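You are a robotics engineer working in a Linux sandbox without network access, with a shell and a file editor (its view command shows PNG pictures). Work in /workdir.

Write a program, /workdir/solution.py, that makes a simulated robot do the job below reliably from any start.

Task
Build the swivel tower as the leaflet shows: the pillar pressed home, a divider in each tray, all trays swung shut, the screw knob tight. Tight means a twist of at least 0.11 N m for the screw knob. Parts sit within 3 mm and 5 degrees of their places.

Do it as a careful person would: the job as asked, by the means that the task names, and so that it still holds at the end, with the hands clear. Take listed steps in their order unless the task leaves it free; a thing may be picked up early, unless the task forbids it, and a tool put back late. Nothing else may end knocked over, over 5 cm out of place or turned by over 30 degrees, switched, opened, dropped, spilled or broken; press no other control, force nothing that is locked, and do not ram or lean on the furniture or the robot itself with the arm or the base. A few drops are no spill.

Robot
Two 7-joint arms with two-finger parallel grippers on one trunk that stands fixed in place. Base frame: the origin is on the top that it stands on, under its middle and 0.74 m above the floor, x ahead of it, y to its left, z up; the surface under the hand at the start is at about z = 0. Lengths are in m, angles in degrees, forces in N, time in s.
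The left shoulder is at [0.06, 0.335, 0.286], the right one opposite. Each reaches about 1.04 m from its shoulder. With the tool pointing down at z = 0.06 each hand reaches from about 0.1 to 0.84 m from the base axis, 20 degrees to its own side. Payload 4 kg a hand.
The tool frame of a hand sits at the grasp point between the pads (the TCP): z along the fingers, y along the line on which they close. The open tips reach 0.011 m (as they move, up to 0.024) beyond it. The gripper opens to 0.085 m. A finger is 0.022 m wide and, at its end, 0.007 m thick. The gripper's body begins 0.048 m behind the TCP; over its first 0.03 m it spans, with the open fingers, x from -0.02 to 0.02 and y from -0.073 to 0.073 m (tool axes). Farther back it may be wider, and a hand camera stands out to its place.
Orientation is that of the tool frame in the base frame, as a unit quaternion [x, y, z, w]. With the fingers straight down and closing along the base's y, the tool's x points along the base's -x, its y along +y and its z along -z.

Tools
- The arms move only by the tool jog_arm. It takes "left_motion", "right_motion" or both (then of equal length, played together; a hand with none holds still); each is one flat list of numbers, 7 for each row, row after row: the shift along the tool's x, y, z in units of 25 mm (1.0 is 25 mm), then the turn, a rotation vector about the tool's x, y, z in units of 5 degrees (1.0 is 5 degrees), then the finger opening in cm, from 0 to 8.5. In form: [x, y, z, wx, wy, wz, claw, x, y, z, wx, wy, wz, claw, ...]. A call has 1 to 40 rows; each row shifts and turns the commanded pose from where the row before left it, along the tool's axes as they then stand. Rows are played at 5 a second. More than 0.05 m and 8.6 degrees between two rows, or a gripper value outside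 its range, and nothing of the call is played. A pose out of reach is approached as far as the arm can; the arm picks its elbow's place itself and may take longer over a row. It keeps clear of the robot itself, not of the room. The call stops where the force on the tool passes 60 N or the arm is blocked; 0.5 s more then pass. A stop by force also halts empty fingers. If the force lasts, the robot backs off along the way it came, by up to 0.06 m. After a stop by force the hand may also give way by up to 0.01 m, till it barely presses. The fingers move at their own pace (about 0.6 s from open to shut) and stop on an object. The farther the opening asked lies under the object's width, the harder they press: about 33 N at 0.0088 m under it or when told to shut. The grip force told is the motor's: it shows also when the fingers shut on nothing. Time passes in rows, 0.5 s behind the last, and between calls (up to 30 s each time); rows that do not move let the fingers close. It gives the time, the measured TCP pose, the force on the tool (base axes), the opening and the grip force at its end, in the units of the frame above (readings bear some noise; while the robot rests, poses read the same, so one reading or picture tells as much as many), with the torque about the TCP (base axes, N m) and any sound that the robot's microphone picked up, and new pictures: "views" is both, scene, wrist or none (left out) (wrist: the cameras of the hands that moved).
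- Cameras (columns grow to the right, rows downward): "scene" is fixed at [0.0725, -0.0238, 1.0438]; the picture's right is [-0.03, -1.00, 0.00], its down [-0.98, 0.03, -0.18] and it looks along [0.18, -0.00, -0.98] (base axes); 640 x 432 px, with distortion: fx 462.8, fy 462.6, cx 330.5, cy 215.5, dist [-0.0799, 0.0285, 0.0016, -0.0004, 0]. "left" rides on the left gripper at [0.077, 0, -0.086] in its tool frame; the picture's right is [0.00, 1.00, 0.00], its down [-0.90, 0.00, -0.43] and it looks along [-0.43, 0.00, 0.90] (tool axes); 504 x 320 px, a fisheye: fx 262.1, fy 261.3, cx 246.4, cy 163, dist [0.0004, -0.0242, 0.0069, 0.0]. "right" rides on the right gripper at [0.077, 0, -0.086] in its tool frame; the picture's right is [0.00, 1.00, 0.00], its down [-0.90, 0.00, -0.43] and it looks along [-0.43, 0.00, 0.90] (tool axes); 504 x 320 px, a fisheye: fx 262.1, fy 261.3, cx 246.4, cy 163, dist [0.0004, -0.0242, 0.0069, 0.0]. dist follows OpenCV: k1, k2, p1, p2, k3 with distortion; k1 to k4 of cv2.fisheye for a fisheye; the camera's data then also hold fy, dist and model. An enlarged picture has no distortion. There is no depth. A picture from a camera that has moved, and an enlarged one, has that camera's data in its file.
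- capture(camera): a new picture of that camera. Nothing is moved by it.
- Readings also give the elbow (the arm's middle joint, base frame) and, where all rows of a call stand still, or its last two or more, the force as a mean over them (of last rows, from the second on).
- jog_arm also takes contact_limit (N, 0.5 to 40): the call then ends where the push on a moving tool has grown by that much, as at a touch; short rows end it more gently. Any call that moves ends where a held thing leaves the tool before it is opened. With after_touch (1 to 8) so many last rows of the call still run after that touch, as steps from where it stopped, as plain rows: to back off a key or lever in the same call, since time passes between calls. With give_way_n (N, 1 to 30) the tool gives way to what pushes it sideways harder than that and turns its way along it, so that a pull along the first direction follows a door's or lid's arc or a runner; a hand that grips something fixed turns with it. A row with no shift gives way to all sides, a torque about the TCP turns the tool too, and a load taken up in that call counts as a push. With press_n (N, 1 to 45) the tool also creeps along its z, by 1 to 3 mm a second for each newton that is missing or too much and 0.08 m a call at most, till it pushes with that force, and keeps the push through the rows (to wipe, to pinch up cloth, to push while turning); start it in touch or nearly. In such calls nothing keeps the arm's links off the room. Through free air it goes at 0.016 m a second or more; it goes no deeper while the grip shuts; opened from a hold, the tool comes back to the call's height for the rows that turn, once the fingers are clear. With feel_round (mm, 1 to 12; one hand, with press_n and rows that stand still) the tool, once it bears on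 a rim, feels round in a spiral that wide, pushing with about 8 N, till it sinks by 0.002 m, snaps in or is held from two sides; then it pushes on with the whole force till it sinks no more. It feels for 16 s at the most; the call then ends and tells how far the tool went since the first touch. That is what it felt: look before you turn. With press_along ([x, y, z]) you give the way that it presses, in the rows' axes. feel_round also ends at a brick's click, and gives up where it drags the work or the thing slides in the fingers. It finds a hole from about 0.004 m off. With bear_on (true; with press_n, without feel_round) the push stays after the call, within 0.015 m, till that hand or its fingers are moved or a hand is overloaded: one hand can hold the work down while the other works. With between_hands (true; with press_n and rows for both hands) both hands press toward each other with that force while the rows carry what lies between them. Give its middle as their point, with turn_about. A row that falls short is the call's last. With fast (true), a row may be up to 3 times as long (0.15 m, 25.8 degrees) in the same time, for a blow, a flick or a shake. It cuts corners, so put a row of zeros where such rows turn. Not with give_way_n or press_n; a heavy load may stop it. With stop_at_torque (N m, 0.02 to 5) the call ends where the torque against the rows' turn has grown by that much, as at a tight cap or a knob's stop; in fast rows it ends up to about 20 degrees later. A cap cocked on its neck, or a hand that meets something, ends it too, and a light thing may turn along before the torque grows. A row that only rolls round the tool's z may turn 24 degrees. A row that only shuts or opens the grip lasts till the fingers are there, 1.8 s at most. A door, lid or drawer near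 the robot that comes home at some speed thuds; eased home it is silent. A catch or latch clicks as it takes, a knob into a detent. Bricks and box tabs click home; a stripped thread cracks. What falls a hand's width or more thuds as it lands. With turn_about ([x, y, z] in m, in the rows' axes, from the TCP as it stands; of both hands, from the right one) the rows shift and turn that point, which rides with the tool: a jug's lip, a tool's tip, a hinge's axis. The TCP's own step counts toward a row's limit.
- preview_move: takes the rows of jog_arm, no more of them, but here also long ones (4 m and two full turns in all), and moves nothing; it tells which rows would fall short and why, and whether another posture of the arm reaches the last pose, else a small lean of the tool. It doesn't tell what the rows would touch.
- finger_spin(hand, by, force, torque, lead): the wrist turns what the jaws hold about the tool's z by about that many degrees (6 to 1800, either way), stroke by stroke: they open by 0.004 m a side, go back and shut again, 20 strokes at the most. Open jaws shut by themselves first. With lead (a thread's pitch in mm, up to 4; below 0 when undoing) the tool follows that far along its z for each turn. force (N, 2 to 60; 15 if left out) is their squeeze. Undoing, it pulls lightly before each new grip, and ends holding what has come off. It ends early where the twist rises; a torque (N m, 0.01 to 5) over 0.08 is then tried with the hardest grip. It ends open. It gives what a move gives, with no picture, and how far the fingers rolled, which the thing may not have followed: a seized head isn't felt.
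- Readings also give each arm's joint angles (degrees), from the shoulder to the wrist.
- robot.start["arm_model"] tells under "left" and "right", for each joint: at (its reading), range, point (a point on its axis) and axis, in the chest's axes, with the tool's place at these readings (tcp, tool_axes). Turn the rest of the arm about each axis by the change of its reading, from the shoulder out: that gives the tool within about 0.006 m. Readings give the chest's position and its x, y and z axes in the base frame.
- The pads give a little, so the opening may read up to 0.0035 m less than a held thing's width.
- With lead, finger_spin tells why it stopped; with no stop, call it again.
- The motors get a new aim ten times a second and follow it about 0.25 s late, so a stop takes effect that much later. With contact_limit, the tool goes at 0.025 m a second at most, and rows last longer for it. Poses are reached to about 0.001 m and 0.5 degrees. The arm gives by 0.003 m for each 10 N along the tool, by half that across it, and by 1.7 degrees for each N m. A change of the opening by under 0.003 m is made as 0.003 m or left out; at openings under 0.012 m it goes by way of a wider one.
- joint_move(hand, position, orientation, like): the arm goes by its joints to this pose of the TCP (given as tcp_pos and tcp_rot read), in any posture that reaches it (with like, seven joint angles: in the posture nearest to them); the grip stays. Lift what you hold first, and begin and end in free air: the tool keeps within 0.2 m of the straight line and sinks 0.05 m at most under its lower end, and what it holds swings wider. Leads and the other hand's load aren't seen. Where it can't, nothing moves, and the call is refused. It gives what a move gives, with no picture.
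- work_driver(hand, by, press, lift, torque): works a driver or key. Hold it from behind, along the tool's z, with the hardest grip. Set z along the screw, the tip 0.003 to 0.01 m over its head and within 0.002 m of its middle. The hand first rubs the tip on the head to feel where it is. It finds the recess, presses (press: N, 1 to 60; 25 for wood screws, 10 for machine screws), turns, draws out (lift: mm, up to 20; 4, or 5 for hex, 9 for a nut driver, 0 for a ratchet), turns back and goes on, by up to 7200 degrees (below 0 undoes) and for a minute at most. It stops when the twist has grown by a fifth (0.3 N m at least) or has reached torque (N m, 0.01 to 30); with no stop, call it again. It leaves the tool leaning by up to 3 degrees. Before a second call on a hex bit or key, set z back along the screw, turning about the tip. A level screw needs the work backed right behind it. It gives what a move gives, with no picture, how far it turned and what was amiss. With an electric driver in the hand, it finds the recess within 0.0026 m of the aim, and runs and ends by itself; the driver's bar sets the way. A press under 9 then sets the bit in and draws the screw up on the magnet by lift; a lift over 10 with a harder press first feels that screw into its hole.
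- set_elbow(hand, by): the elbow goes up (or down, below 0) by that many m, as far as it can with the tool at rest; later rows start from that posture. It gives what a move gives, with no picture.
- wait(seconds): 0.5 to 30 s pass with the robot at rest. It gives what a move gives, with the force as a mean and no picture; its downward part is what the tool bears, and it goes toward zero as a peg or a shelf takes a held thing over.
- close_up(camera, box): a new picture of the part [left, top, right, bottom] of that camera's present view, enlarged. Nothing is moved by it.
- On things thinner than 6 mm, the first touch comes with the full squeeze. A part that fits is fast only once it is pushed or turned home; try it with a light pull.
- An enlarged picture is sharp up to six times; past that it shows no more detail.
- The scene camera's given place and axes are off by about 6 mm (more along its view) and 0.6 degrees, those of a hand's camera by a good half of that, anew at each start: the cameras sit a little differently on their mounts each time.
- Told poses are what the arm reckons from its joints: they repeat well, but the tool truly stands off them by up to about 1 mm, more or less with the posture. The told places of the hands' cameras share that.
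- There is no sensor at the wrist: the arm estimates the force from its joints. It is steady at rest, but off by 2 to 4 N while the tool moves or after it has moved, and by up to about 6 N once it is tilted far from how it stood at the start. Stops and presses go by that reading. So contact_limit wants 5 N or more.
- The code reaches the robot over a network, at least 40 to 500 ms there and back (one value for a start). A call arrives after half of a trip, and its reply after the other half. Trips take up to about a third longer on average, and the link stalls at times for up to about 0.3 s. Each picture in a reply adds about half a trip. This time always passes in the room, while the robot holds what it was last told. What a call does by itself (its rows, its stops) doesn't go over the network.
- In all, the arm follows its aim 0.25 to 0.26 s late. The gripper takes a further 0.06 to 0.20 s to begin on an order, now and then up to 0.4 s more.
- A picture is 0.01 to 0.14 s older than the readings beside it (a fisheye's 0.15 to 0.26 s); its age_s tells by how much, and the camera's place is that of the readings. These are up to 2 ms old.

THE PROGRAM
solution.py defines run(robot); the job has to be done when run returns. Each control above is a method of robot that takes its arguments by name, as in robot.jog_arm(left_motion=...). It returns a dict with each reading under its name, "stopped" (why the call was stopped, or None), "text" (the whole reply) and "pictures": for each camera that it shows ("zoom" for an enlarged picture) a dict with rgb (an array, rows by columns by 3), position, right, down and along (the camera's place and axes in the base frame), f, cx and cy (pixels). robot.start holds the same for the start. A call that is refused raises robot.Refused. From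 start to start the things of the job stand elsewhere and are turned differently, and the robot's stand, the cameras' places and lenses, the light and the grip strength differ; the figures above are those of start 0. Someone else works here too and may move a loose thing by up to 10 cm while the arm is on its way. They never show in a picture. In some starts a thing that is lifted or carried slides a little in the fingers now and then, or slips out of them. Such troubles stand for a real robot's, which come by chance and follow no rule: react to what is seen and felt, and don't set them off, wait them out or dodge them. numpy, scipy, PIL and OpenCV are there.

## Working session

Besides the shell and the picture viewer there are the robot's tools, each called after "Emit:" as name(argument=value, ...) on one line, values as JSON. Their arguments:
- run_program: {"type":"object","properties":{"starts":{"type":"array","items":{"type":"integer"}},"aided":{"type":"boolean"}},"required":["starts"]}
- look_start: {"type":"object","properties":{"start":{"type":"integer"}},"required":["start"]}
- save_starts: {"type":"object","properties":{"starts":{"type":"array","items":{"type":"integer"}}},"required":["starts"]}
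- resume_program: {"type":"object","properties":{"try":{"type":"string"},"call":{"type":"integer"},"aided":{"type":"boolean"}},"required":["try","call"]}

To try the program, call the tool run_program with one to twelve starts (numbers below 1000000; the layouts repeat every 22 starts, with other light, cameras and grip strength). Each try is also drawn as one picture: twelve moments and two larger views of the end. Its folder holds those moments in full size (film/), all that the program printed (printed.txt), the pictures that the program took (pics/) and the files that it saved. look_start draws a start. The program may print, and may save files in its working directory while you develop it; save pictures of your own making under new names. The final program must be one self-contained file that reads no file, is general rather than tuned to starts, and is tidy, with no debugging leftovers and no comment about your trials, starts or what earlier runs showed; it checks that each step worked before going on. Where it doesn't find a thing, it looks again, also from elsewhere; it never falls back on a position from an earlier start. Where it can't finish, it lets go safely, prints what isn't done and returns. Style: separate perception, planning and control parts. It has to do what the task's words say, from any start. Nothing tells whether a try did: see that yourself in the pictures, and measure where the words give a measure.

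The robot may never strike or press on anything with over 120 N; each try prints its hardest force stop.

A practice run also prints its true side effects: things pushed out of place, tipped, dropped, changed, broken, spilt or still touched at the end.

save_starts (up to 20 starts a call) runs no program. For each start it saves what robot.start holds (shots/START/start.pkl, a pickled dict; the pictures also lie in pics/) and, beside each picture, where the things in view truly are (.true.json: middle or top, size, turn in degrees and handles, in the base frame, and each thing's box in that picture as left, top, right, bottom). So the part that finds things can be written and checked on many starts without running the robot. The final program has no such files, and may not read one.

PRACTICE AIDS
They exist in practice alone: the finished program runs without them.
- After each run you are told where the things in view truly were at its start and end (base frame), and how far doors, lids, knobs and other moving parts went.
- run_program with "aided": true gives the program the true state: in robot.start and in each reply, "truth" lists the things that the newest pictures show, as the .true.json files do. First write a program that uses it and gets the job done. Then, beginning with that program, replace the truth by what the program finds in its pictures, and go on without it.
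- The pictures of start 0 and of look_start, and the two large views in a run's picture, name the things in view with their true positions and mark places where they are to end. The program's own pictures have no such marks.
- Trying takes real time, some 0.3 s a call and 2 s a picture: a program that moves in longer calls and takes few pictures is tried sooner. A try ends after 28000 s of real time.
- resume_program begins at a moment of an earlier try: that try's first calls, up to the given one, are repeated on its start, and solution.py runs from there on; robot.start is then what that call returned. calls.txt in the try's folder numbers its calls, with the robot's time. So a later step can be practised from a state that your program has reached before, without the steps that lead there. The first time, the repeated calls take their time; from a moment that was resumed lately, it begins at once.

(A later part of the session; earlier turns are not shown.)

```bash
cd /workdir; sed -n 1,470p src/30_perception.py
```

```text
# ======================================================================================
# Perception
# ======================================================================================

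SCORE, NOTHING = operator.itemgetter(0), (0, None)    # for pairs of a score and a thing


@dataclass(eq=False)
class Body:
    """A shape at a pose; fits move it along and about the axes of `pivot`, a pose within it."""
    shape: Shape
    pose: np.ndarray
    pivot: np.ndarray = field(default_factory=shift)

    @property
    def frame(self):
        return self.pose @ self.pivot

    def step(self, change):
        self.pose = self.frame @ nudge(change) @ inv(self.pivot)

    def solids(self):
        return [solid.moved(self.pose) for solid in self.shape.solids]

    def skin(self):
        return place(self.pose, self.shape.skin())


def assembly(shown, hidden=()):
    """One shape made of several bodies; the hidden ones add no outlines."""
    return Shape([], [solid for body in (*shown, *hidden) for solid in body.solids()],
                 [Piece(body.shape, body.pose) for body in shown])


@dataclass(eq=False)
class Mount:
    """How a camera truly sits against its told place, and how well that is known."""
    error: np.ndarray = field(default_factory=shift)
    weight: np.ndarray = field(
        default_factory=lambda: np.diag(in_metres([3.5] * 3 + [0.35] * 3) ** -2.0))

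    def pin(self, point, off):
        """Notes that a known point, given in the camera's frame, is seen `off` from its place."""
        self.error = self.error @ shift(*-off)
        lever = np.c_[np.eye(3), np.cross(np.eye(3), point).T]
        self.weight = self.weight + lever.T @ lever / (0.15 * MM) ** 2


def told_pose(picture):
    """The pose of the camera that took a picture: x to the right, y down, z along the view."""
    pose = shift(*picture["position"])
    pose[:3, :3] = Rotation.from_matrix(
        np.array([picture[axis] for axis in ("right", "down", "along")]).T).as_matrix()
    return pose


class Camera:
    """The lens of a picture at a told pose; the hand hides things, but for the camera's housing."""

    def __init__(self, picture, told, mount, hand):
        self.picture, self.told, self.mount = picture, told, mount
        self.cover = [solid for solid in hand if solid.distance(told[:3, 3]) > 0.015]
        self.size = np.array(picture["rgb"].shape[1::-1])
        self.fisheye = picture.get("model") == "fisheye"    # its centre counts from a pixel's corner
        self.centre = np.array([picture["cx"], picture["cy"]]) - 0.5 * self.fisheye

    @property
    def pose(self):
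        return self.told @ self.mount.error

    def project(self, points):
        """The pixels of points, and whether they lie in the picture."""
        picture, pose = self.picture, self.pose
        p = (points - pose[:3, 3]) @ pose[:3, :3]
        flat = p[..., :2] / np.maximum(p[..., 2:], 1e-3)
        square = (flat ** 2).sum(-1, keepdims=True) + 1e-12
        if self.fisheye:
            angle = np.arctan(np.sqrt(square))
            bend = np.polyval([*picture["dist"][::-1], 1], angle ** 2)
            flat = flat * angle * bend / np.sqrt(square)
        focal = [picture["f"], picture.get("fy", picture["f"])]
        pixels = flat * focal + self.centre
        inside = (pixels > 2).all(-1) & (pixels < self.size - 3).all(-1) & (square[..., 0] < 3.2)
        return pixels, inside

    def visible(self, points, solids=()):
        seen, eye = self.project(points)[1], self.pose[:3, 3]
        for solid in [*self.cover, *solids]:
            seen &= ~solid.hides(eye, points)
        return seen


class View(Camera):
    """A camera with the picture that it took."""

    def __init__(self, picture, mount, hand=()):
        super().__init__(picture, told_pose(picture), mount, hand)
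        rgb = cv2.GaussianBlur(picture["rgb"].astype(np.float32), (0, 0), 0.6)
        self.colours = np.dstack([rgb, rgb.min(2)])

    def read(self, pixels):
        """Red, green, blue and whiteness at a two-dimensional array of pixels."""
        return cv2.remap(self.colours, pixels.astype(np.float32), None, cv2.INTER_LINEAR,
                         borderMode=cv2.BORDER_REPLICATE)

    def colour(self, points, solids=()):
        """The median colour of the points in sight, or None if there are too few."""
        seen = self.visible(points, solids)
        if seen.sum() < 8:
            return None
        return np.median(self.read(self.project(points[seen])[0][None])[0, :, :3], axis=0)


class EdgeTrace:
    """The edges that a view shows across the visible samples of a body's outline."""
    STEP = 0.5

    def __init__(self, body, view, solids):
        self.view, self.body = view, body
        eye = place(inv(body.pose), view.pose[:3, 3])
        samples = body.shape.samples(eye)
        points = place(body.pose, samples[:, :3])
        seen = view.visible(points, [*solids, *body.solids()])
        along = samples[:, 3:6] @ body.pose[:3, :3].T
        pixels = view.project(points)[0]
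        slope = np.stack([view.project(points + 1e-5 * axis)[0] - pixels
                          for axis in np.eye(3)], -1) / 1e-5
        tangent = np.einsum("nij,nj->ni", slope, along)
        seen &= norm(tangent, axis=1) > 0.2 * norm(slope[:, 0], axis=1)
        self.total, self.count = len(samples), int(seen.sum())
        self.local, self.white = samples[seen, :3], samples[seen, 6]
        self.points, self.pixels, self.tangent = points[seen], pixels[seen], unit(tangent[seen])
        self.normal = self.tangent[:, ::-1] * [-1, 1]
        self.pull = np.einsum("ni,nij->nj", self.normal, slope[seen])

    def response(self, pose):
        """How far each edge moves, in pixels, per step of whatever has that pose."""
        pull = self.pull @ pose[:3, :3]
        return np.c_[pull, np.cross(place(inv(pose), self.points), pull)]

    def scan(self, reach):
        """Finds the edges within `reach` pixels: their offsets and strengths."""
        ticks = np.arange(-np.ceil(reach / self.STEP) - 3, np.ceil(reach / self.STEP) + 4)
        across = self.pixels[:, None] + (ticks * self.STEP)[:, None] * self.normal[:, None]
        left, middle, right = (self.view.read(across + side * self.tangent[:, None])
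                               for side in (-1, 0, 1))
        colour = (left + middle + right) / 3
        rise = colour[:, 2:] - colour[:, :-2]
        slant = norm((right - left)[:, 1:-1, :3], axis=2) / 2 / np.sqrt(3)
        size = np.where(self.white[:, None] == 0, norm(rise[..., :3], axis=2) / np.sqrt(3),
                        np.maximum(rise[..., 3] * -self.white[:, None], 0))
        before, peak, after = size[:, :-2], size[:, 1:-1], size[:, 2:]
        contrast = peak / (colour[:, 2:-2, :3].mean(2) + 25)
        strength = contrast ** 2 / (contrast ** 2 + 0.05 ** 2)
        strength *= peak ** 2 / (peak ** 2 + (2 * slant[:, 1:-1]) ** 2 + 1e-6)
        self.strength = np.where((peak > before) & (peak >= after), strength, 0)
        bend = np.minimum(before - 2 * peak + after, -1e-6)
        self.offset = (ticks[2:-2] + np.clip((before - after) / (2 * bend), -1, 1)) * self.STEP

    def nearest(self, blur):
        """For each sample, the offset and the weight of the likeliest edge."""
        weight = self.strength * np.exp(-0.5 * (self.offset / blur[:, None]) ** 2)
        best = np.arange(self.count), weight.argmax(1)
        return self.offset[best], weight[best]

    def blur(self, doubt):
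        """A doubt in metres as pixels."""
        return np.hypot(norm(self.pull, axis=1) * doubt, 0.6)

    def votes(self, steps, doubt):
        """The support of the edges for each of some small steps of the body."""
        moves = self.response(self.body.frame) @ steps.T
        self.scan(min(abs(moves).max(), 80) + 1)
        sigma = np.median(self.blur(doubt)) / self.STEP
        spread = cv2.GaussianBlur(self.strength.astype(np.float32), (2 * int(3 * sigma) + 1, 1),
                                  sigma) * sigma * np.sqrt(2 * np.pi)
        width = spread.shape[1]
        index = np.clip(np.rint(moves / self.STEP).astype(int) + width // 2, 0, width - 1)
        return np.take_along_axis(np.minimum(spread, 1), index, 1).sum(0)


def traces_of(body, views, solids):
    traces = (EdgeTrace(body, view, solids) for view in views)
    return [trace for trace in traces if trace.count >= 6]


def in_metres(six):
    """Three lengths in millimetres and three angles in degrees as metres and radians."""
    return np.array(six, float) * np.repeat([MM, np.pi / 180], 3)


def search(body, views, span, solids=(), ticks=15):
    """Moves a body to the best place on a grid of steps within `span` (mm and degrees)."""
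    span = in_metres(span)
    axes = [np.linspace(-s, s, ticks) if s else [0] for s in span]
    steps = np.array(list(itertools.product(*axes)))
    doubt = max(span[:3].max(), 0.04 * span[3:].max()) / (ticks - 1)
    traces = traces_of(body, views, solids)
    if traces:
        votes = sum(trace.votes(steps, doubt) for trace in traces)
        votes *= 1 - 0.03 * ((steps / np.maximum(span, 1e-9)) ** 2).sum(1)
        body.step(steps[votes.argmax()])


def refine(bodies, views, freedom, solids=(), mounts=(), doubts=(1.0, 0.6, 0.4, 0.25)):
    """Fits bodies to the edges next to their outlines, and with them the given mounts.

    `freedom` tells how far a body may be off along and about its axes (mm and degrees).
    """
    size = 6 * (len(bodies) + len(mounts))
    stiffness = np.diag(np.maximum(in_metres(freedom), 1e-7) ** -2.0)
    starts = [body.frame for body in bodies] + [mount.error for mount in mounts]
    priors = [stiffness] * len(bodies) + [mount.weight for mount in mounts]
    for doubt in doubts:
        matrix, vector = np.zeros((size, size)), np.zeros(size)
        now = [body.frame for body in bodies] + [mount.error for mount in mounts]
        for k, prior in enumerate(priors):
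            matrix[6 * k:6 * k + 6, 6 * k:6 * k + 6] = prior
            vector[6 * k:6 * k + 6] = prior @ step_between(now[k], starts[k])
        for k, body in enumerate(bodies):
            others = [s for other in bodies if other is not body for s in other.solids()]
            for trace in traces_of(body, views, [*solids, *others]):
                blur = trace.blur(doubt * MM)
                trace.scan(2.5 * blur.max())
                offset, weight = trace.nearest(blur)
                rows = np.zeros((trace.count, size))
                rows[:, 6 * k:6 * k + 6] = trace.response(body.frame)
                if trace.view.mount in mounts:
                    m = 6 * (len(bodies) + mounts.index(trace.view.mount))
                    rows[:, m:m + 6] = -trace.response(trace.view.pose)
                weight = weight / trace.blur(0.3 * MM) ** 2
                matrix += rows.T @ (rows * weight[:, None])
                vector += rows.T @ (offset * weight)
        step = np.linalg.solve(matrix, vector).reshape(-1, 6)
        for body, change in zip(bodies, step):
            body.step(change)
        for mount, change in zip(mounts, step[len(bodies):]):
            mount.error = mount.error @ nudge(change)


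def support(body, view, solids=()):
    """The share of a body's visible outline that lies on edges, and the share that is visible."""
    trace = EdgeTrace(body, view, solids)
    if trace.count < 6:
        return 0.0, 0.0
    blur = trace.blur(0.4 * MM)
    trace.scan(2 * blur.max())
    return trace.nearest(blur)[1].mean(), trace.count / trace.total


def agreement(body, views, solids=(), least_seen=0.4):
    """The mean support of the three best views that show enough of a body."""
    found = [support(body, view, solids) for view in views]
    shares = [share for share, seen in found if seen > least_seen]
    return np.mean(sorted(shares)[-3:]) if shares else 0.0


def hue_of(body, views, samples, solids=()):
    """The hue and the saturation at some samples of a body; None for both if none are in sight."""
    colours = [view.colour(place(body.pose, samples[:, :3]), solids) for view in views]
    colours = [colour / (colour.max() + 10) for colour in colours if colour is not None]
    if not colours:
        return None, None
    hue, saturation, _ = colorsys.rgb_to_hsv(*np.median(colours, axis=0))
    return 360 * hue, saturation


def has_colour(name, hue, saturation):
    """Whether a colour suits the named part."""
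    if hue is None:
        return False
    if name in TRAY_HUES:
        nearest = min(TRAY_HUES, key=lambda tray: abs(wrap(TRAY_HUES[tray] - hue)))
        return saturation > 0.2 and name == nearest
    if name == "lid":
        return 15 < hue < 50
    if name == "knob":
        return 0.1 < saturation < 0.75 and abs(wrap(hue - 5)) < 24
    return saturation < (0.15 if 20 < hue < 55 else 0.3)    # white rather than wood


def flute_shades(x, view, moved):
    """How much lighter a divider's wave is than the hollow beside it, at some places along it.

    `moved` takes points from the divider's frame to where they are to be read.
    """
    light, dark = (view.read(view.project(moved(np.c_[x, side * flute(x), 20 + 0 * x] * MM))[0])
                   [..., :3].mean(2) for side in (1, -1))
    return (light - dark) / (light + dark + 10)


def flute_contrast(divider, view, solids, steps):
    """For each small step of a divider, how plainly its flute shows and ends where it should."""
    def moved(points):
        points = place(inv(divider.pivot), points)
        return place(divider.frame, points + steps[:, None, :3] + np.cross(steps[:, None, 3:], points))

    x = np.arange(-44.5, 45)
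    x = x[(abs(flute(x)) > 0.6) & (abs(abs(x) - 37) > 1.2)]
    x = x[view.visible(place(divider.pose, np.c_[x, flute(x), 20 + 0 * x] * MM), solids)]
    if (abs(x) < 37).sum() < 12:
        return np.zeros(len(steps))
    contrast = flute_shades(x, view, moved)
    beyond = sum(np.maximum(contrast[:, side * x > 37].sum(1), 0) for side in (1, -1))
    return (contrast[:, abs(x) < 37].sum(1) - beyond) / (abs(x) < 37).sum()


def count_crests(dividers, views):
    """Moves a divider, as fitted to each view, along its flute till the flute's ends match.

    A flute that is moved by one crest looks the same on a divider that is turned round.
    """
    crests = CREST_AT + CREST_PITCH * np.arange(-4 - CREST_COUNT // 2, 5 + CREST_COUNT // 2)
    contrast = sum(flute_shades(crests + off, view, lambda points: place(divider.pose, [points]))[0]
                   for divider, view in zip(dividers, views) for off in (-0.5, 0, 0.5))
    count = np.convolve(contrast, np.ones(CREST_COUNT), "valid").argmax() - 4
    for divider in dividers:
        divider.pose = (divider.pose @ shift((CREST_AT + count * CREST_PITCH) * MM)
                        @ turn_z(180 * count) @ shift(-CREST_AT * MM))


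def summits(scores, width, count):
    """The rows and columns of the highest scores that have none higher next to them."""
    tops = np.argwhere(scores == cv2.dilate(scores, np.ones((width, width))))
    return tops[np.argsort(-scores[tuple(tops.T)])[:count]]


def best_of(found, least):
    """Of some pairs of a score and a thing, the best thing, unless it scores less than `least`."""
    score, thing = max(found, key=SCORE, default=NOTHING)
    return thing if score >= least else None


class Plan:
    """The directions of the edges that some views show, laid out on a level plane."""
    CELL = 2 * MM

    def __init__(self, views, height, region, solids=()):
        self.corner, far = np.array(region, float)
        coarse = np.ceil((far - self.corner) / (4 * self.CELL)).astype(int)
        x, y = (self.corner[k] + (4 * np.arange(coarse[k]) + 1.5) * self.CELL for k in (0, 1))
        points = np.dstack([*np.meshgrid(x, y), np.full(coarse[::-1], height)])
        total, self.field = 1e-3, 0
        for view in views:
            pixels = view.project(points)[0]
            detail = np.minimum(*(norm(np.gradient(pixels, axis=k), axis=2) for k in (0, 1))) / 4
            weight = view.visible(points, solids) * np.minimum(detail, 1.3) ** 3
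            weight = cv2.resize(cv2.erode(weight, None), None, fx=4, fy=4)[..., None]
            colour = view.read(cv2.resize(pixels, None, fx=4, fy=4))[..., :3]
            colour = cv2.GaussianBlur(np.log(colour + 20), (0, 0), 0.6)
            dx, dy = (cv2.Sobel(colour, -1, *order, scale=0.125) for order in ((1, 0), (0, 1)))
            xx, yy, xy = (cv2.transform(product, np.ones((1, 3)) / 3)
                          for product in (dx * dx, dy * dy, dx * dy))
            self.field += weight * np.dstack([yy - xx, -2 * xy]) / (xx + yy + 0.03 ** 2)[..., None]
            total += weight
        self.field = (self.field / total).astype(np.float32)

    def template(self, outline, yaw):
        """The cells of a turned outline and the directions expected there."""
        cells = np.rint(place(turn_z(yaw), outline[:, :3])[:, :2] / self.CELL).astype(int)
        x, y = place(turn_z(yaw), outline[:, 3:6]).T[:2]
        return cells, np.c_[x * x - y * y, 2 * x * y] / len(outline)

    def match(self, outline, yaw):
        """How well a turned outline fits at each cell."""
        cells, directions = self.template(outline, yaw)
        half = abs(cells).max()
        kernel = np.zeros((2 * half + 1, 2 * half + 1, 2), np.float32)
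        np.add.at(kernel, (cells[:, 1] + half, cells[:, 0] + half), directions)
        return sum(cv2.filter2D(self.field[..., k], -1, kernel[..., k],
                                borderType=cv2.BORDER_CONSTANT) for k in (0, 1))

    def peaks(self, outline, yaws, count):
        """The poses at which an outline fits best, the best first."""
        scores = np.array([self.match(outline, yaw) for yaw in yaws])
        return [shift(*self.corner + np.array([x, y]) * self.CELL)
                @ turn_z(yaws[scores[:, y, x].argmax()])
                for y, x in summits(scores.max(0), 15, count) if scores[:, y, x].max() > 0.15]

    def heading(self, outline, pose):
        """The pose, turned on the spot to where an outline fits best."""
        centre = np.rint((pose[:2, 3] - self.corner) / self.CELL).astype(int)

        def score(yaw):
            cells, directions = self.template(outline, yaw)
            column, row = np.clip(cells + centre, 0, np.array(self.field.shape[1::-1]) - 1).T
            return (self.field[row, column] * directions).sum()

        return shift(*pose[:3, 3]) @ turn_z(max(range(0, 360, 3), key=score))


class Finder:
    """Finds the parts that stand on the table, within a region that some views show."""

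    def __init__(self, views, region, solids=()):
        self.views, self.region, self.solids, self.plans = views, region, list(solids), {}

    def plan(self, height):
        if height not in self.plans:
            self.plans[height] = Plan(self.views, height * MM, self.region, self.solids)
        return self.plans[height]

    def settle(self, shape, pose, turning=4):
        """A body fitted on the table near a pose, and how well the views agree with it."""
        body = Body(shape, pose)
        views = sorted((view for view in self.views if view.visible(pose[None, :3, 3]).all()),
                       key=lambda view: norm(view.pose[:3, 3] - pose[:3, 3])
                       / view.picture["f"])[:4] or self.views
        search(body, views, (3, 3, 0, 0, 0, turning), self.solids, ticks=7)
        refine([body], views, (3, 3, 0, 0, 0, turning), self.solids, doubts=(0.8, 0.5, 0.3))
        return agreement(body, views, self.solids, 0.25), body

    def rims(self):
        return [Body(RIM, pose) for pose in self.plan(24).peaks(TRAY_RIM, [0], 5)]

    def find(self, name):
        """A thing by its name, or None."""
        if name in TRAY_HUES:
            return best_of([(score, body) for score, body in self.trays
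                            if has_colour(name, *hue_of(body, self.views, arc(18, 3)))], 0.33)
        return {"foot": self.foot, "rack": self.rack, "pillar": self.pillar, "lid": self.lid,
                "knob": self.knob}[name]()

    def trays(self):
        """What may be trays, each with its score."""
        plan = self.plan(24)
        return [self.settle(TRAY, plan.heading(TRAY_SLEEVE, pose))
                for pose in plan.peaks(TRAY_RIM, [0], 9)]

    def lid(self):
        plan = self.plan(6)
        found = [self.settle(LID, plan.heading(np.vstack(LID.edges[:-1]), pose))
                 for pose in plan.peaks(arc(42, 7), [0], 9)]
        return best_of([(score, body) for score, body in found
                        if has_colour("lid", *hue_of(body, self.views, arc(26, 7)))], 0.55)

    def foot(self, shape=FOOT):
        square = rectangle(125, 125, 15, corner=14.5)
        centre = shift(*-np.array(FOOT_MIDDLE) * MM)
        return best_of([self.settle(shape, pose @ turn_z(quarter) @ centre)
                        for pose in self.plan(15).peaks(square, range(0, 90, 5), 3)
                        for quarter in range(0, 360, 90)], 0.5)

    def rack(self):
        """The rack with its dividers; as it half matches a slot away, it is tried all along."""
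        _, rack = max((self.settle(RACK, pose)
                       for pose in self.plan(28).peaks(SLOT_LINES, range(0, 180, 6), 4)),
                      key=SCORE, default=NOTHING)
        full = assembly([Body(RACK, shift()), *(Body(DIVIDER, slot) for slot in SLOTS)])
        rack = rack and best_of([self.settle(full, rack.pose @ shift(y=y * MM), 2)
                                 for y in range(-78, 79, 6)], 0.3)
        return rack and Body(RACK, rack.pose)

    def pillar(self):
        """The pillar on its stand; the pose is that of the stand."""
        shape = assembly([Body(STAND, shift()), Body(PILLAR, shift(z=STAND_TOP))])
        return best_of([self.settle(shape, pose, 8)
                        for pose in self.plan(6).peaks(STAND_OUTLINE, range(0, 90, 10), 8)], 0.35)

    def board(self, near):
        """The leaflet, which may stand some way to either side of a pose."""
        boards = [Body(BOARD, near @ shift(y=y * MM), shift(0.06)) for y in range(-84, 85, 7)]
        for board in boards:
            search(board, self.views, (9, 6, 0, 0, 0, 2.4), ticks=7)
            refine([board], self.views, (5, 5, 1, 0.3, 0.3, 2), doubts=(2, 1.2, 0.7))
        return best_of([(evidence(board, self.views, []), board) for board in boards], 5)
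```

```bash
cd /workdir; sed -n 471,920p src/30_perception.py
```

```text
    def knob(self):
        found = []
        for pose in self.plan(15).peaks(arc(14, 15, spacing=2), [0], 10):
            score, body = self.settle(KNOB, pose, 0)
            hue, saturation = hue_of(body, self.views, arc(10, 19, spacing=2))
            if has_colour("knob", hue, saturation):
                found.append((score * np.exp(-(wrap(hue - 5) / 24) ** 4), body))
        return best_of(found, 0.3)


class Heap:
    """The edges that some views show at all heights of a region, to find a fallen part in."""
    CELL, LEVEL, LEVELS, BORDER, WAYS = 2 * Plan.CELL, 8 * MM, 24, 20, 8

    def __init__(self, views, region, solids):
        self.views, self.solids, self.corner = views, solids, np.r_[region[0], 0]
        fields = [Plan(views, level * self.LEVEL, region, solids).field
                  for level in range(self.LEVELS)]
        self.edges = []    # for each direction, the strength of the edges by level, y and x
        for angle in np.arange(self.WAYS) * 2 * np.pi / self.WAYS:
            along = np.float32([np.cos(angle), np.sin(angle)])
            maps = np.clip([cv2.dilate(field @ along, None)[::2, ::2] for field in fields], 0, 1)
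            self.edges.append(np.pad(np.int16(255 * maps), ((0, 0), *[[self.BORDER] * 2] * 2)))

    @staticmethod
    def attitudes(looks):
        """Poses on the table that bring each side of a part to the top."""
        for tilt in range(36, 91, 18) if looks.spin == 180 else range(0, 181, 18):
            count = max(1, 2 * round(looks.spin * np.sin(np.radians(tilt)) / 40))
            for spin in np.arange(count) * looks.spin / count:
                pose = turn_y(tilt) @ turn_z(spin) @ inv(looks.shape.middle())
                yield shift(z=-place(pose, looks.shape.skin())[:, 2].min()) @ pose

    def peaks(self, looks, attitude, top, wanted):
        """The best scores and poses of a part in one attitude that rests no higher than `top`."""
        eye = place(inv(attitude), (0, 0, 0.4))
        samples = looks.shape.samples(eye)
        samples = samples[~np.any([s.hides(eye, samples[:, :3]) for s in looks.shape.solids], 0)
                          & (abs(samples[:, 3:6] @ attitude[2, :3]) < 0.8)]
        count = min(len(samples), 48)
        samples = np.vstack([samples[np.arange(count) * len(samples) // count], *looks.voids])
        points, along = place(attitude, samples[:, :3]), samples[:, 3:6] @ attitude[:3, :3].T
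        levels = np.rint(points[:, 2] / self.LEVEL).astype(int).clip(0)
        yaws = np.linspace(0, 360, int(900 * norm(points[:, :2], axis=1).max()), endpoint=False)
        size = np.array(self.edges[0].shape) - [levels.max(), 2 * self.BORDER, 2 * self.BORDER]
        size[0] = min(size[0], top / self.LEVEL + 2)
        scores = np.zeros((len(yaws), *size), np.int16)
        for score, yaw in zip(scores, yaws):
            cells = np.rint(place(turn_z(yaw), points) / self.CELL).astype(int) + self.BORDER
            ways = (np.arctan2(along[:, 1], along[:, 0]) / np.pi + yaw / 180) * self.WAYS
            for k, ((x, y, _), z, way) in enumerate(zip(cells, levels, ways)):
                edges = self.edges[round(way) % self.WAYS]
                edges = edges[z:z + size[0], y:y + size[1], x:x + size[2]]
                score += edges if k < count else -edges
        best = scores.max((0, 1))
        for y, x in summits(best, 7, wanted):
            yaw, z = np.unravel_index(scores[..., y, x].argmax(), scores.shape[:2])
            spot = self.corner + [x * self.CELL, y * self.CELL, z * self.LEVEL]
            yield best[y, x] / count, shift(*spot) @ turn_z(yaws[yaw]) @ attitude

    def guesses(self, name, looks, top):
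        """The poses near which a part may lie, the likeliest first."""
        attitudes = list(self.attitudes(looks))
        peaks = [peak for pose in attitudes
                 for peak in self.peaks(looks, pose, top, max(5, 400 // len(attitudes)))]
        bodies = (Body(looks.shape, pose) for _, pose in sorted(peaks, key=SCORE, reverse=True))
        poses = (body.pose for body in bodies if rests(body, self.solids, 10 * MM)
                 and shows_colour(name, body, looks, self.views, self.solids))
        return list(itertools.islice(poses, 40))


def flute_peaks(views, region, height):
    """The poses of upright dividers whose flutes some views may show near a height, best first."""
    xs, ys = (np.arange(*span, MM) for span in np.transpose(region))
    points = np.dstack([*np.meshgrid(xs, ys), np.full((len(ys), len(xs)), height)])
    shades = [np.log(view.read(view.project(points)[0])[..., :3].mean(2) + 15) for view in views]
    kernel, yaws, scores = np.zeros((75, 75)), np.arange(0, 180, 2.5), []
    kernel[38], kernel[36] = np.outer((1, -1), flute(np.arange(-37, 38)))
    for yaw in yaws:
        turned = cv2.warpAffine(kernel, cv2.getRotationMatrix2D((37, 37), -yaw, 1), (75, 75))
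        scores.append(sum(cv2.dilate(cv2.filter2D(shade, -1, turned - turned.mean()),
                                     np.ones((7, 7))) for shade in shades))
    scores = np.array(scores)
    return [shift(xs[x], ys[y], height - 0.02) @ turn_z(yaws[scores[:, y, x].argmax()])
            for y, x in summits(scores.max(0), 9, 2000)]


def in_line(pose, other):
    """Whether two dividers stand in one line, so that their flutes may be the same one."""
    ends = abs(place(inv(other) @ pose, [(-0.03, 0, 0.02), (0.03, 0, 0.02)]) - [0, 0, 0.02])
    return ends[:, 1].max() < 6 * MM and ends[:, 0].min() < 0.04 and ends[:, 2].max() < 0.015


def crossing(eyes, points):
    """The point nearest to the sight lines from some eyes through some points."""
    rays = unit(points - eyes)
    across = np.eye(3) - rays[:, :, None] * rays[:, None]
    return np.linalg.solve(across.sum(0), np.einsum("nij,nj->i", across, eyes))


def locate_flute(pose, views, solids):
    """Places a divider by its flute in two or more views; gives the contrast and the pose."""
    def fitted(pose, span=(4, 6, 0, 0, 0, 4)):
        dividers = [Body(DIVIDER, pose) for _ in views]
        contrasts = [fit_divider(*pair, solids, span) for pair in zip(dividers, views)]
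        return np.array(contrasts), dividers

    top = shift(z=0.02)
    pitched = (fitted(pose @ top @ turn_y(pitch) @ inv(top)) for pitch in (0, 15, -15, 27, -27))
    contrasts, dividers = max(pitched, key=lambda fit: fit[0].sum())
    count_crests(dividers, views)
    contrasts, dividers = fitted(dividers[contrasts.argmax()].pose, (3, 6, 0, 0, 0, 2.4))
    count_crests(dividers, views)
    plain = contrasts > 0.6 * contrasts.max()
    if plain.sum() < 2:
        return 0.0, pose
    eyes = np.array([view.pose[:3, 3] for view in views])[plain]
    ends = np.array([place(d.pose @ top, [(-0.037, 0, 0), (0.037, 0, 0)]) for d in dividers])[plain]
    first, last = crossing(eyes, ends[:, 0]), crossing(eyes, ends[:, 1])
    x, y, z = unit(last - first)
    return contrasts[plain].mean(), (shift(*(first + last) / 2) @ turn([0, 0, np.arctan2(y, x)])
                                     @ turn([0, -np.arcsin(z), 0]) @ inv(top))


def standing_divider(views, region, heights, solids, known):
    """The evidence for the plainest flute, other than those of known dividers, and its pose."""
    found = []
    for height in heights:
        tried = []
        for pose in flute_peaks(views, region, height):
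            if (len(tried) < 3 and not any(in_line(pose, other) for other in known + tried)
                    and clearance(place(pose, (0, 0, 0.02)), solids) > -3 * MM):
                tried.append(pose)
        found += [locate_flute(pose, views, solids) for pose in tried]
    return max(((10 * contrast, pose) for contrast, pose in found
                if not any(in_line(pose, other) for other in known)), key=SCORE, default=NOTHING)


def spread(body):
    return np.vstack([solid.surface(5 * MM) for solid in body.solids()])


def rests(body, solids, leeway):
    """Whether a body lies on the table or on some solids, give or take a leeway."""
    points = spread(body)
    lowest = points[:, 2].min()
    return lowest > -leeway and min(lowest, clearance(points, solids)) < leeway


def shows_colour(name, body, looks, views, solids):
    return has_colour(name, *hue_of(body, views, looks.patches, [*solids, *body.solids()]))


def stands_out(body, views, solids):
    """The share of a white outline along which the inside is clearly the whiter side."""
    found = [np.zeros(1)]
    for trace in traces_of(body, views, solids):
        out = trace.normal * (2 * MM * trace.white * norm(trace.pull, axis=1))[:, None]
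        outer, inner = trace.view.read(trace.pixels + [out, -out])[..., 3]
        found.append(inner > 1.12 * outer)
    return np.concatenate(found).mean()


def looks_right(name, body, looks, views, solids):
    """Whether a body has the colour of the named part, and a divider's face stands out white."""
    if looks is LOOKS[DIVIDER] and min(stands_out(body, views, solids),
                                       agreement(body, views, solids, 0.1) + 0.05) < 0.78:
        return False
    return shows_colour(name, body, looks, views, solids)


def evidence(body, views, solids):
    """How surely views show a body: the more of its outline they bear out, the surer."""
    found = [np.zeros(1)]
    for trace in traces_of(body, views, solids):
        blur = trace.blur(0.4 * MM)
        trace.scan(2 * blur.max())
        found.append(trace.nearest(blur)[1] - 0.35)
    found = np.concatenate(found)
    return found.sum() / np.sqrt(len(found))


class Scene:
    """Where the things of the job are: loose ones on the table, built ones on the foot."""

    def __init__(self):
        self.foot = None      # the pose of the tower
        self.fixed = {}       # the stand and the rack
        self.loose = {}
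        self.built = {}       # with poses in the tower's frame, in the order of building

    def tower(self, but=None, bare=False):
        """The foot with what is built on it, as one body; a bare one shows foot and pillar only."""
        parts = [body for name, body in self.built.items() if name != but]
        layers = [body for body in parts if body.shape in (TRAY, LID) and not bare]
        shown = [Body(FOOT, shift()), *(body for body in parts if body.shape is PILLAR)]
        shown += layers[-1:]
        return Body(assembly(shown, [body for body in parts if body not in shown]), self.foot)

    def track(self, view, solids=(), turns=(0,)):
        """Finds the tower a little off its noted place, perhaps turned round its rod."""
        shape, solids = self.tower().shape, [*solids, *self.on_table()]

        def fitted(angle, span=6):
            body = Body(shape, self.foot @ swung(angle))
            return fit_on_table(body, [view], solids, span, 5), body.pose

        score, pose = max(map(fitted, turns), key=SCORE)
        if score < 0.5:
            score, pose = max((score + 0.1, pose), fitted(0, 20), key=SCORE)
        self.foot = levelled(pose)

    def refit(self, views, solids, pivot):
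        """Fits the tower closely at a point, then its top tray; tells whether the views agree."""
        base, solids = self.tower(bare=True), solids + self.on_table()
        base.pose, base.pivot = levelled(self.foot), shift(*pivot)
        refine([base], views, (2, 2, 1, 0.25, 0.25, 2), solids, doubts=(1, 0.6, 0.4, 0.25, 0.2))
        self.foot = levelled(base.frame, base.frame[2, 3]) @ inv(base.pivot)
        plain = agreement(base, views, solids, 0.1) > 0.42
        if plain and self.open_tray():
            self.fit_swing(self.open_tray(), views, solids)
        return plain

    def fit_swing(self, name, views, solids):
        """Finds how far the top tray stands open: about as noted, unless it shows elsewhere."""
        noted, solids = self.built[name].pose, solids + self.tower(name).solids()

        def fitted(angle):
            tray = Body(TRAY, self.foot @ swung(angle, noted[2, 3]), ROD)
            search(tray, views, (0, 0, 0, 0, 0, 6), solids, ticks=25)
            refine([tray], views[-1:], (0.7, 0.7, 0.5, 0, 0, 2), solids)
            return agreement(tray, views, solids, 0.2), tray.pose

        score, pose = fitted(yaw_of(noted))
        if score < 0.45:
            score, pose = max((0.6, pose), *map(fitted, range(3, 44, 10)), key=SCORE)
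        self.built[name].pose = levelled(inv(self.foot) @ pose, noted[2, 3])

    def seat(self, step):
        """Where a part belongs; a divider goes where its tray has swung to."""
        if step.kind.shape is DIVIDER:
            return self.foot @ self.built[self.open_tray()].pose @ shift(z=TRAY_FLOOR)
        return self.foot @ step.seat

    def on_table(self, but=None):
        """The solids of all that is not in the tower."""
        bodies = [body for name, body in {**self.fixed, **self.loose}.items() if name != but]
        return [solid for body in bodies for solid in body.solids()]

    def solids(self, but=None):
        return self.on_table(but) + ([] if self.foot is None else self.tower(but).solids())

    def calibrate(self, views):
        """Gives some views from one place a mount of their own, fitted to the known things."""
        mount = replace(views[0].mount)
        for view in views:
            view.mount = mount
        bodies = [Body(body.shape, body.pose) for body in
                  (self.tower(), *self.fixed.values(), *self.loose.values())
                  if body.shape is not DIVIDER]
        refine(bodies, views, (2, 2, 0, 0, 0, 2), mounts=[mount], doubts=(2, 1.2, 0.7, 0.4))

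    def strays(self, name, shape, views, solids, near, reach, poses=()):
        """How some close views show a part lying within `reach` of a place, the surest way first.

        To bear out poses that were guessed before, the views must show it more plainly.
        """
        self.calibrate(views)
        region, solids = [near[:2, 3] - reach, near[:2, 3] + reach], solids + self.solids()
        top = max(body.pose[2, 3] for body in (Body(FOOT, shift(z=FOOT_TOP)),
                                               *self.built.values())) + TRAY_HEIGHT
        known = [body.pose for body in self.loose.values() if body.shape is shape]
        guesses = Heap(views, region, solids).guesses(name, LOOKS[shape], top)
        found = [fit_stray(name, shape, [*poses, *guesses], views, solids, known)]
        if shape is DIVIDER:
            by_tower = apart(near, self.foot) < reach + 0.05
            heights = [0.027, *[top + 2 * MM, top + 17 * MM] * bool(by_tower)]
            found.append(standing_divider(views, region, heights, solids, known))
        return [tidied(Body(shape, pose)) for score, pose in sorted(found, key=SCORE, reverse=True)
                if score >= (3 if poses else 1.5)]

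    def open_tray(self):
        """The name of the top tray, unless there is none or the lid is on it."""
        layers = [name for name, body in self.built.items() if body.shape in (TRAY, LID)]
        return layers[-1] if layers and layers[-1] in TRAY_HUES else None

    def set_rack(self, rack, names):
        """Notes the rack, with its y toward the stand, and the named dividers in its slots."""
        toward = place(inv(rack.pose), self.fixed["stand"].pose[:3, 3])
        rack.pose = rack.pose @ turn_z(0 if toward[1] > 0 else 180)
        self.fixed["rack"] = rack
        for slot, name in zip(SLOTS, names):
            self.loose[name] = Body(DIVIDER, rack.pose @ slot)

    def pass_over(self, name):
        """Leaves a divider till last, as all are alike; tells whether another took its turn."""
        names = [name] + [other for other, body in self.loose.items()
                          if other != name and body.shape is self.loose[name].shape is DIVIDER]
        bodies = [self.loose[other] for other in names]
        self.loose.update(zip(names, bodies[1:] + bodies[:1]))
        return len(names) > 1

    def bench(self):
        """The frame of the work place: at the stand, and turned like the rack."""
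        return shift(*self.fixed["stand"].pose[:3, 3]) @ turn_z(yaw_of(self.fixed["rack"].pose))


def calibrate_on_pads(pictures, eye, mount, gap):
    """Pins a hand camera's mount by where its pictures show the pads; `eye` is its told pose."""
    views = [View(picture, mount) for picture in pictures]
    for view in views:
        view.told = eye
    pads = Body(pad_outline(gap), shift())
    search(pads, views, (13, 13, 13, 0, 0, 0), ticks=27)
    refine([pads], views, (3, 3, 3, 0.3, 0.3, 0.3))
    if agreement(pads, views) > 0.5:
        mount.pin(inv(eye)[:3, 3], pads.pose[:3, 3] @ eye[:3, :3])


def fit_on_table(body, views, solids, span=6, turning=4):
    """Fits a body that stands level within `span` mm of its pose; gives the views' agreement."""
    search(body, views, (span, span, 0, 0, 0, turning), solids, ticks=13)
    refine([body], views, (3, 3, 0.5, 0.2, 0.2, turning), solids)
    return agreement(body, views, solids, 0.12)


def fit_turnable(body, views, solids):
    """Fits a tray or the lid: first its middle, then its turn."""
    fit_on_table(body, views, solids, 7, 0)
    ears = body.shape.marks()
    turned = [Body(ears, body.pose @ turn_z(angle)) for angle in (0, -12, 12, -24, 24)]
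    best = max(turned, key=lambda guess: fit_on_table(guess, views, solids, 0, 7))
    body.pose = body.pose @ turn_z(yaw_of(inv(body.pose) @ best.pose))
    refine([body], views, (3, 3, 0.5, 0.2, 0.2, 4), solids)
    return min(agreement(body, views, solids, 0.12),
               agreement(Body(ears, body.pose), views, solids, 0.12) + 0.1)


def fit_in_tower(body, views, solids):
    """Fits a part that may sit a little high, askew or turned on the tower."""
    turning, tipping = 8 * (body.shape in (TRAY, LID)), 2 * (body.shape is not KNOB)
    search(body, views, (3, 3, 3, 0, 0, turning), solids, ticks=7)
    refine([body], views, (2, 2, 1.5, tipping, tipping, turning), solids,
           doubts=(1.5, 1, 0.7, 0.4, 0.25))
    return agreement(body, views, solids, 0.1)


def fit_divider(body, view, solids, span):
    """Fits a divider within `span` (mm and degrees) of its pose; gives its flute's contrast."""
    start, coarse = body.frame, np.array([1, 0.6, 1, 1, 2, 0.8])
    likely = in_metres((3, 6, 1.5, 1, 1.5, 3))
    for span, ticks in ((span, coarse), (np.minimum(span, coarse), coarse / 4)):
        axes = [np.linspace(-s, s, 2 * int(np.ceil(s / tick)) + 1) for s, tick in zip(span, ticks)]
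        steps = in_metres(list(itertools.product(*axes)))
        contrast = flute_contrast(body, view, solids, steps)
        far = np.log1p(((steps + step_between(start, body.frame)) / likely) ** 2).sum(1)
        best = np.argmax((contrast + 0.01) * (1 - 0.05 * far))
        body.step(steps[best])
    return contrast[best]


def fit_in_hand(body, view):
    """Fits a part whose pivot lies between the pads, where it may have slid and swung."""
    if body.shape is DIVIDER:
        view = View(view.picture, view.mount)    # the top edge shows between the fingers
        return fit_divider(body, view, [], (6, 2.4, 4, 0, 10, 0)) > 0.14
    across, along = (0, 2.4, 0, 3, 0, 3), (5, 0, 3, 0, 9, 0)
    orders, freedom = ([], [across, along], [along, across], [along]), (2, 0.8, 1.5, 1.5, 2.5, 2)
    if body.shape is KNOB:
        orders, freedom = ([(4, 2.4, 0, 0, 0, 0)],), (2, 0.8, 0.2, 0, 0, 0)
    guesses = [Body(body.shape, body.pose, body.pivot) for _ in orders]
    for guess, order in zip(guesses, orders):
        for span in order:
            search(guess, [view], span, ticks=17)
        for doubts in ((2, 1.5, 1.0, 0.6), (1.0, 0.7, 0.5, 0.3, 0.2)):
            if body.shape in (TRAY, LID):
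                marks = Body(body.shape.marks(), guess.pose)
                search(marks, [view], (0, 0, 0, 0, 0, 7), ticks=29)
                guess.pose = marks.pose
            refine([guess], [view], freedom, doubts=doubts)
    body.pose = max(guesses, key=lambda guess: agreement(guess, [view], [], 0.08)).pose
    return agreement(body, [view], [], 0.08) > 0.4


def has_fallen(pose):
    return tilt_of(pose) > 2


def fit_stray(name, shape, poses, views, solids, known):
    """The evidence for a part, other than the known ones, near one of some poses, and its pose."""
    looks, middle = LOOKS[shape], shape.middle()
    tipping = np.degrees(9 * MM / np.ptp(shape.skin(), axis=0).max())

    def fitted(pose):
        body = Body(looks.shape, pose, middle)
        search(body, views, (6, 6, 6, 0, 0, 0), solids, ticks=7)
        search(body, views, (2, 2, 2, tipping, tipping, 0), solids, ticks=5)
        refine([body], views, (5, 5, 5, 10, 10, 10), solids, doubts=(2, 1.4, 1, 0.7, 0.4, 0.3))
        plain = (all(norm((body.frame - other @ middle)[:3, 3]) > 6 * MM for other in known)
                 and rests(body, solids, 6 * MM) and looks_right(name, body, looks, views, solids))
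        score = evidence(body, views, solids) + 0.3 * body.pose[2, 2]    # if in doubt, upright
        return score if plain else -np.inf, body.pose

    found, places = sorted(map(fitted, poses), key=SCORE, reverse=True), []
    for _, pose in list(found):
        if len(places) < 3 and all(apart(pose @ middle, other) > 0.012 for other in places):
            places.append(pose @ middle)
            found += [fitted(pose @ twin) for twin in looks.twins]
    score, pose = max(found, key=SCORE, default=NOTHING)
    return (score, settled(Body(shape, pose), solids)) if score > 0 else NOTHING


def fit_fallen(name, body, view, solids):
    """Moves a part that lies anyhow a little over the table; tells whether a view shows it."""
    looks, middle = LOOKS[body.shape], (body.pose @ body.shape.middle())[:3, 3]
    guess = Body(looks.shape, body.pose, inv(body.pose) @ shift(*middle))
    search(guess, [view], (4, 4, 0, 0, 0, 3), solids, ticks=9)
    refine([guess], [view], (3, 3, 0.5, 1, 1, 3), solids, doubts=(1.4, 1, 0.7, 0.5, 0.3))
    body.pose = guess.pose
    return agreement(guess, [view], solids, 0.1) > 0.45 and looks_right(name, guess, looks, [view], solids)


def settled(body, solids):
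    """The pose of a body, moved a little up or down till it just touches what it lies on."""
    points = spread(body)

    def loss(rise):
        moved = points + [0, 0, rise]
        return abs(min(moved[:, 2].min(), clearance(moved, solids))) + 0.1 * abs(rise)

    return shift(z=min(np.linspace(-2.5, 2.5, 21) * MM, key=loss)) @ body.pose


def tidied(body):
    """A found part, set level if it nearly is; a round one is turned so that its y lies level."""
    pose = body.pose
    if tilt_of(pose) < 5:
        pose = levelled(pose, pose[2, 3] * (pose[2, 3] > 3 * MM))
    elif LOOKS[body.shape].spin == 0:
        pose = pose @ turn([0, 0, np.arctan2(pose[2, 1], pose[2, 0])])
    return Body(body.shape, pose)
```

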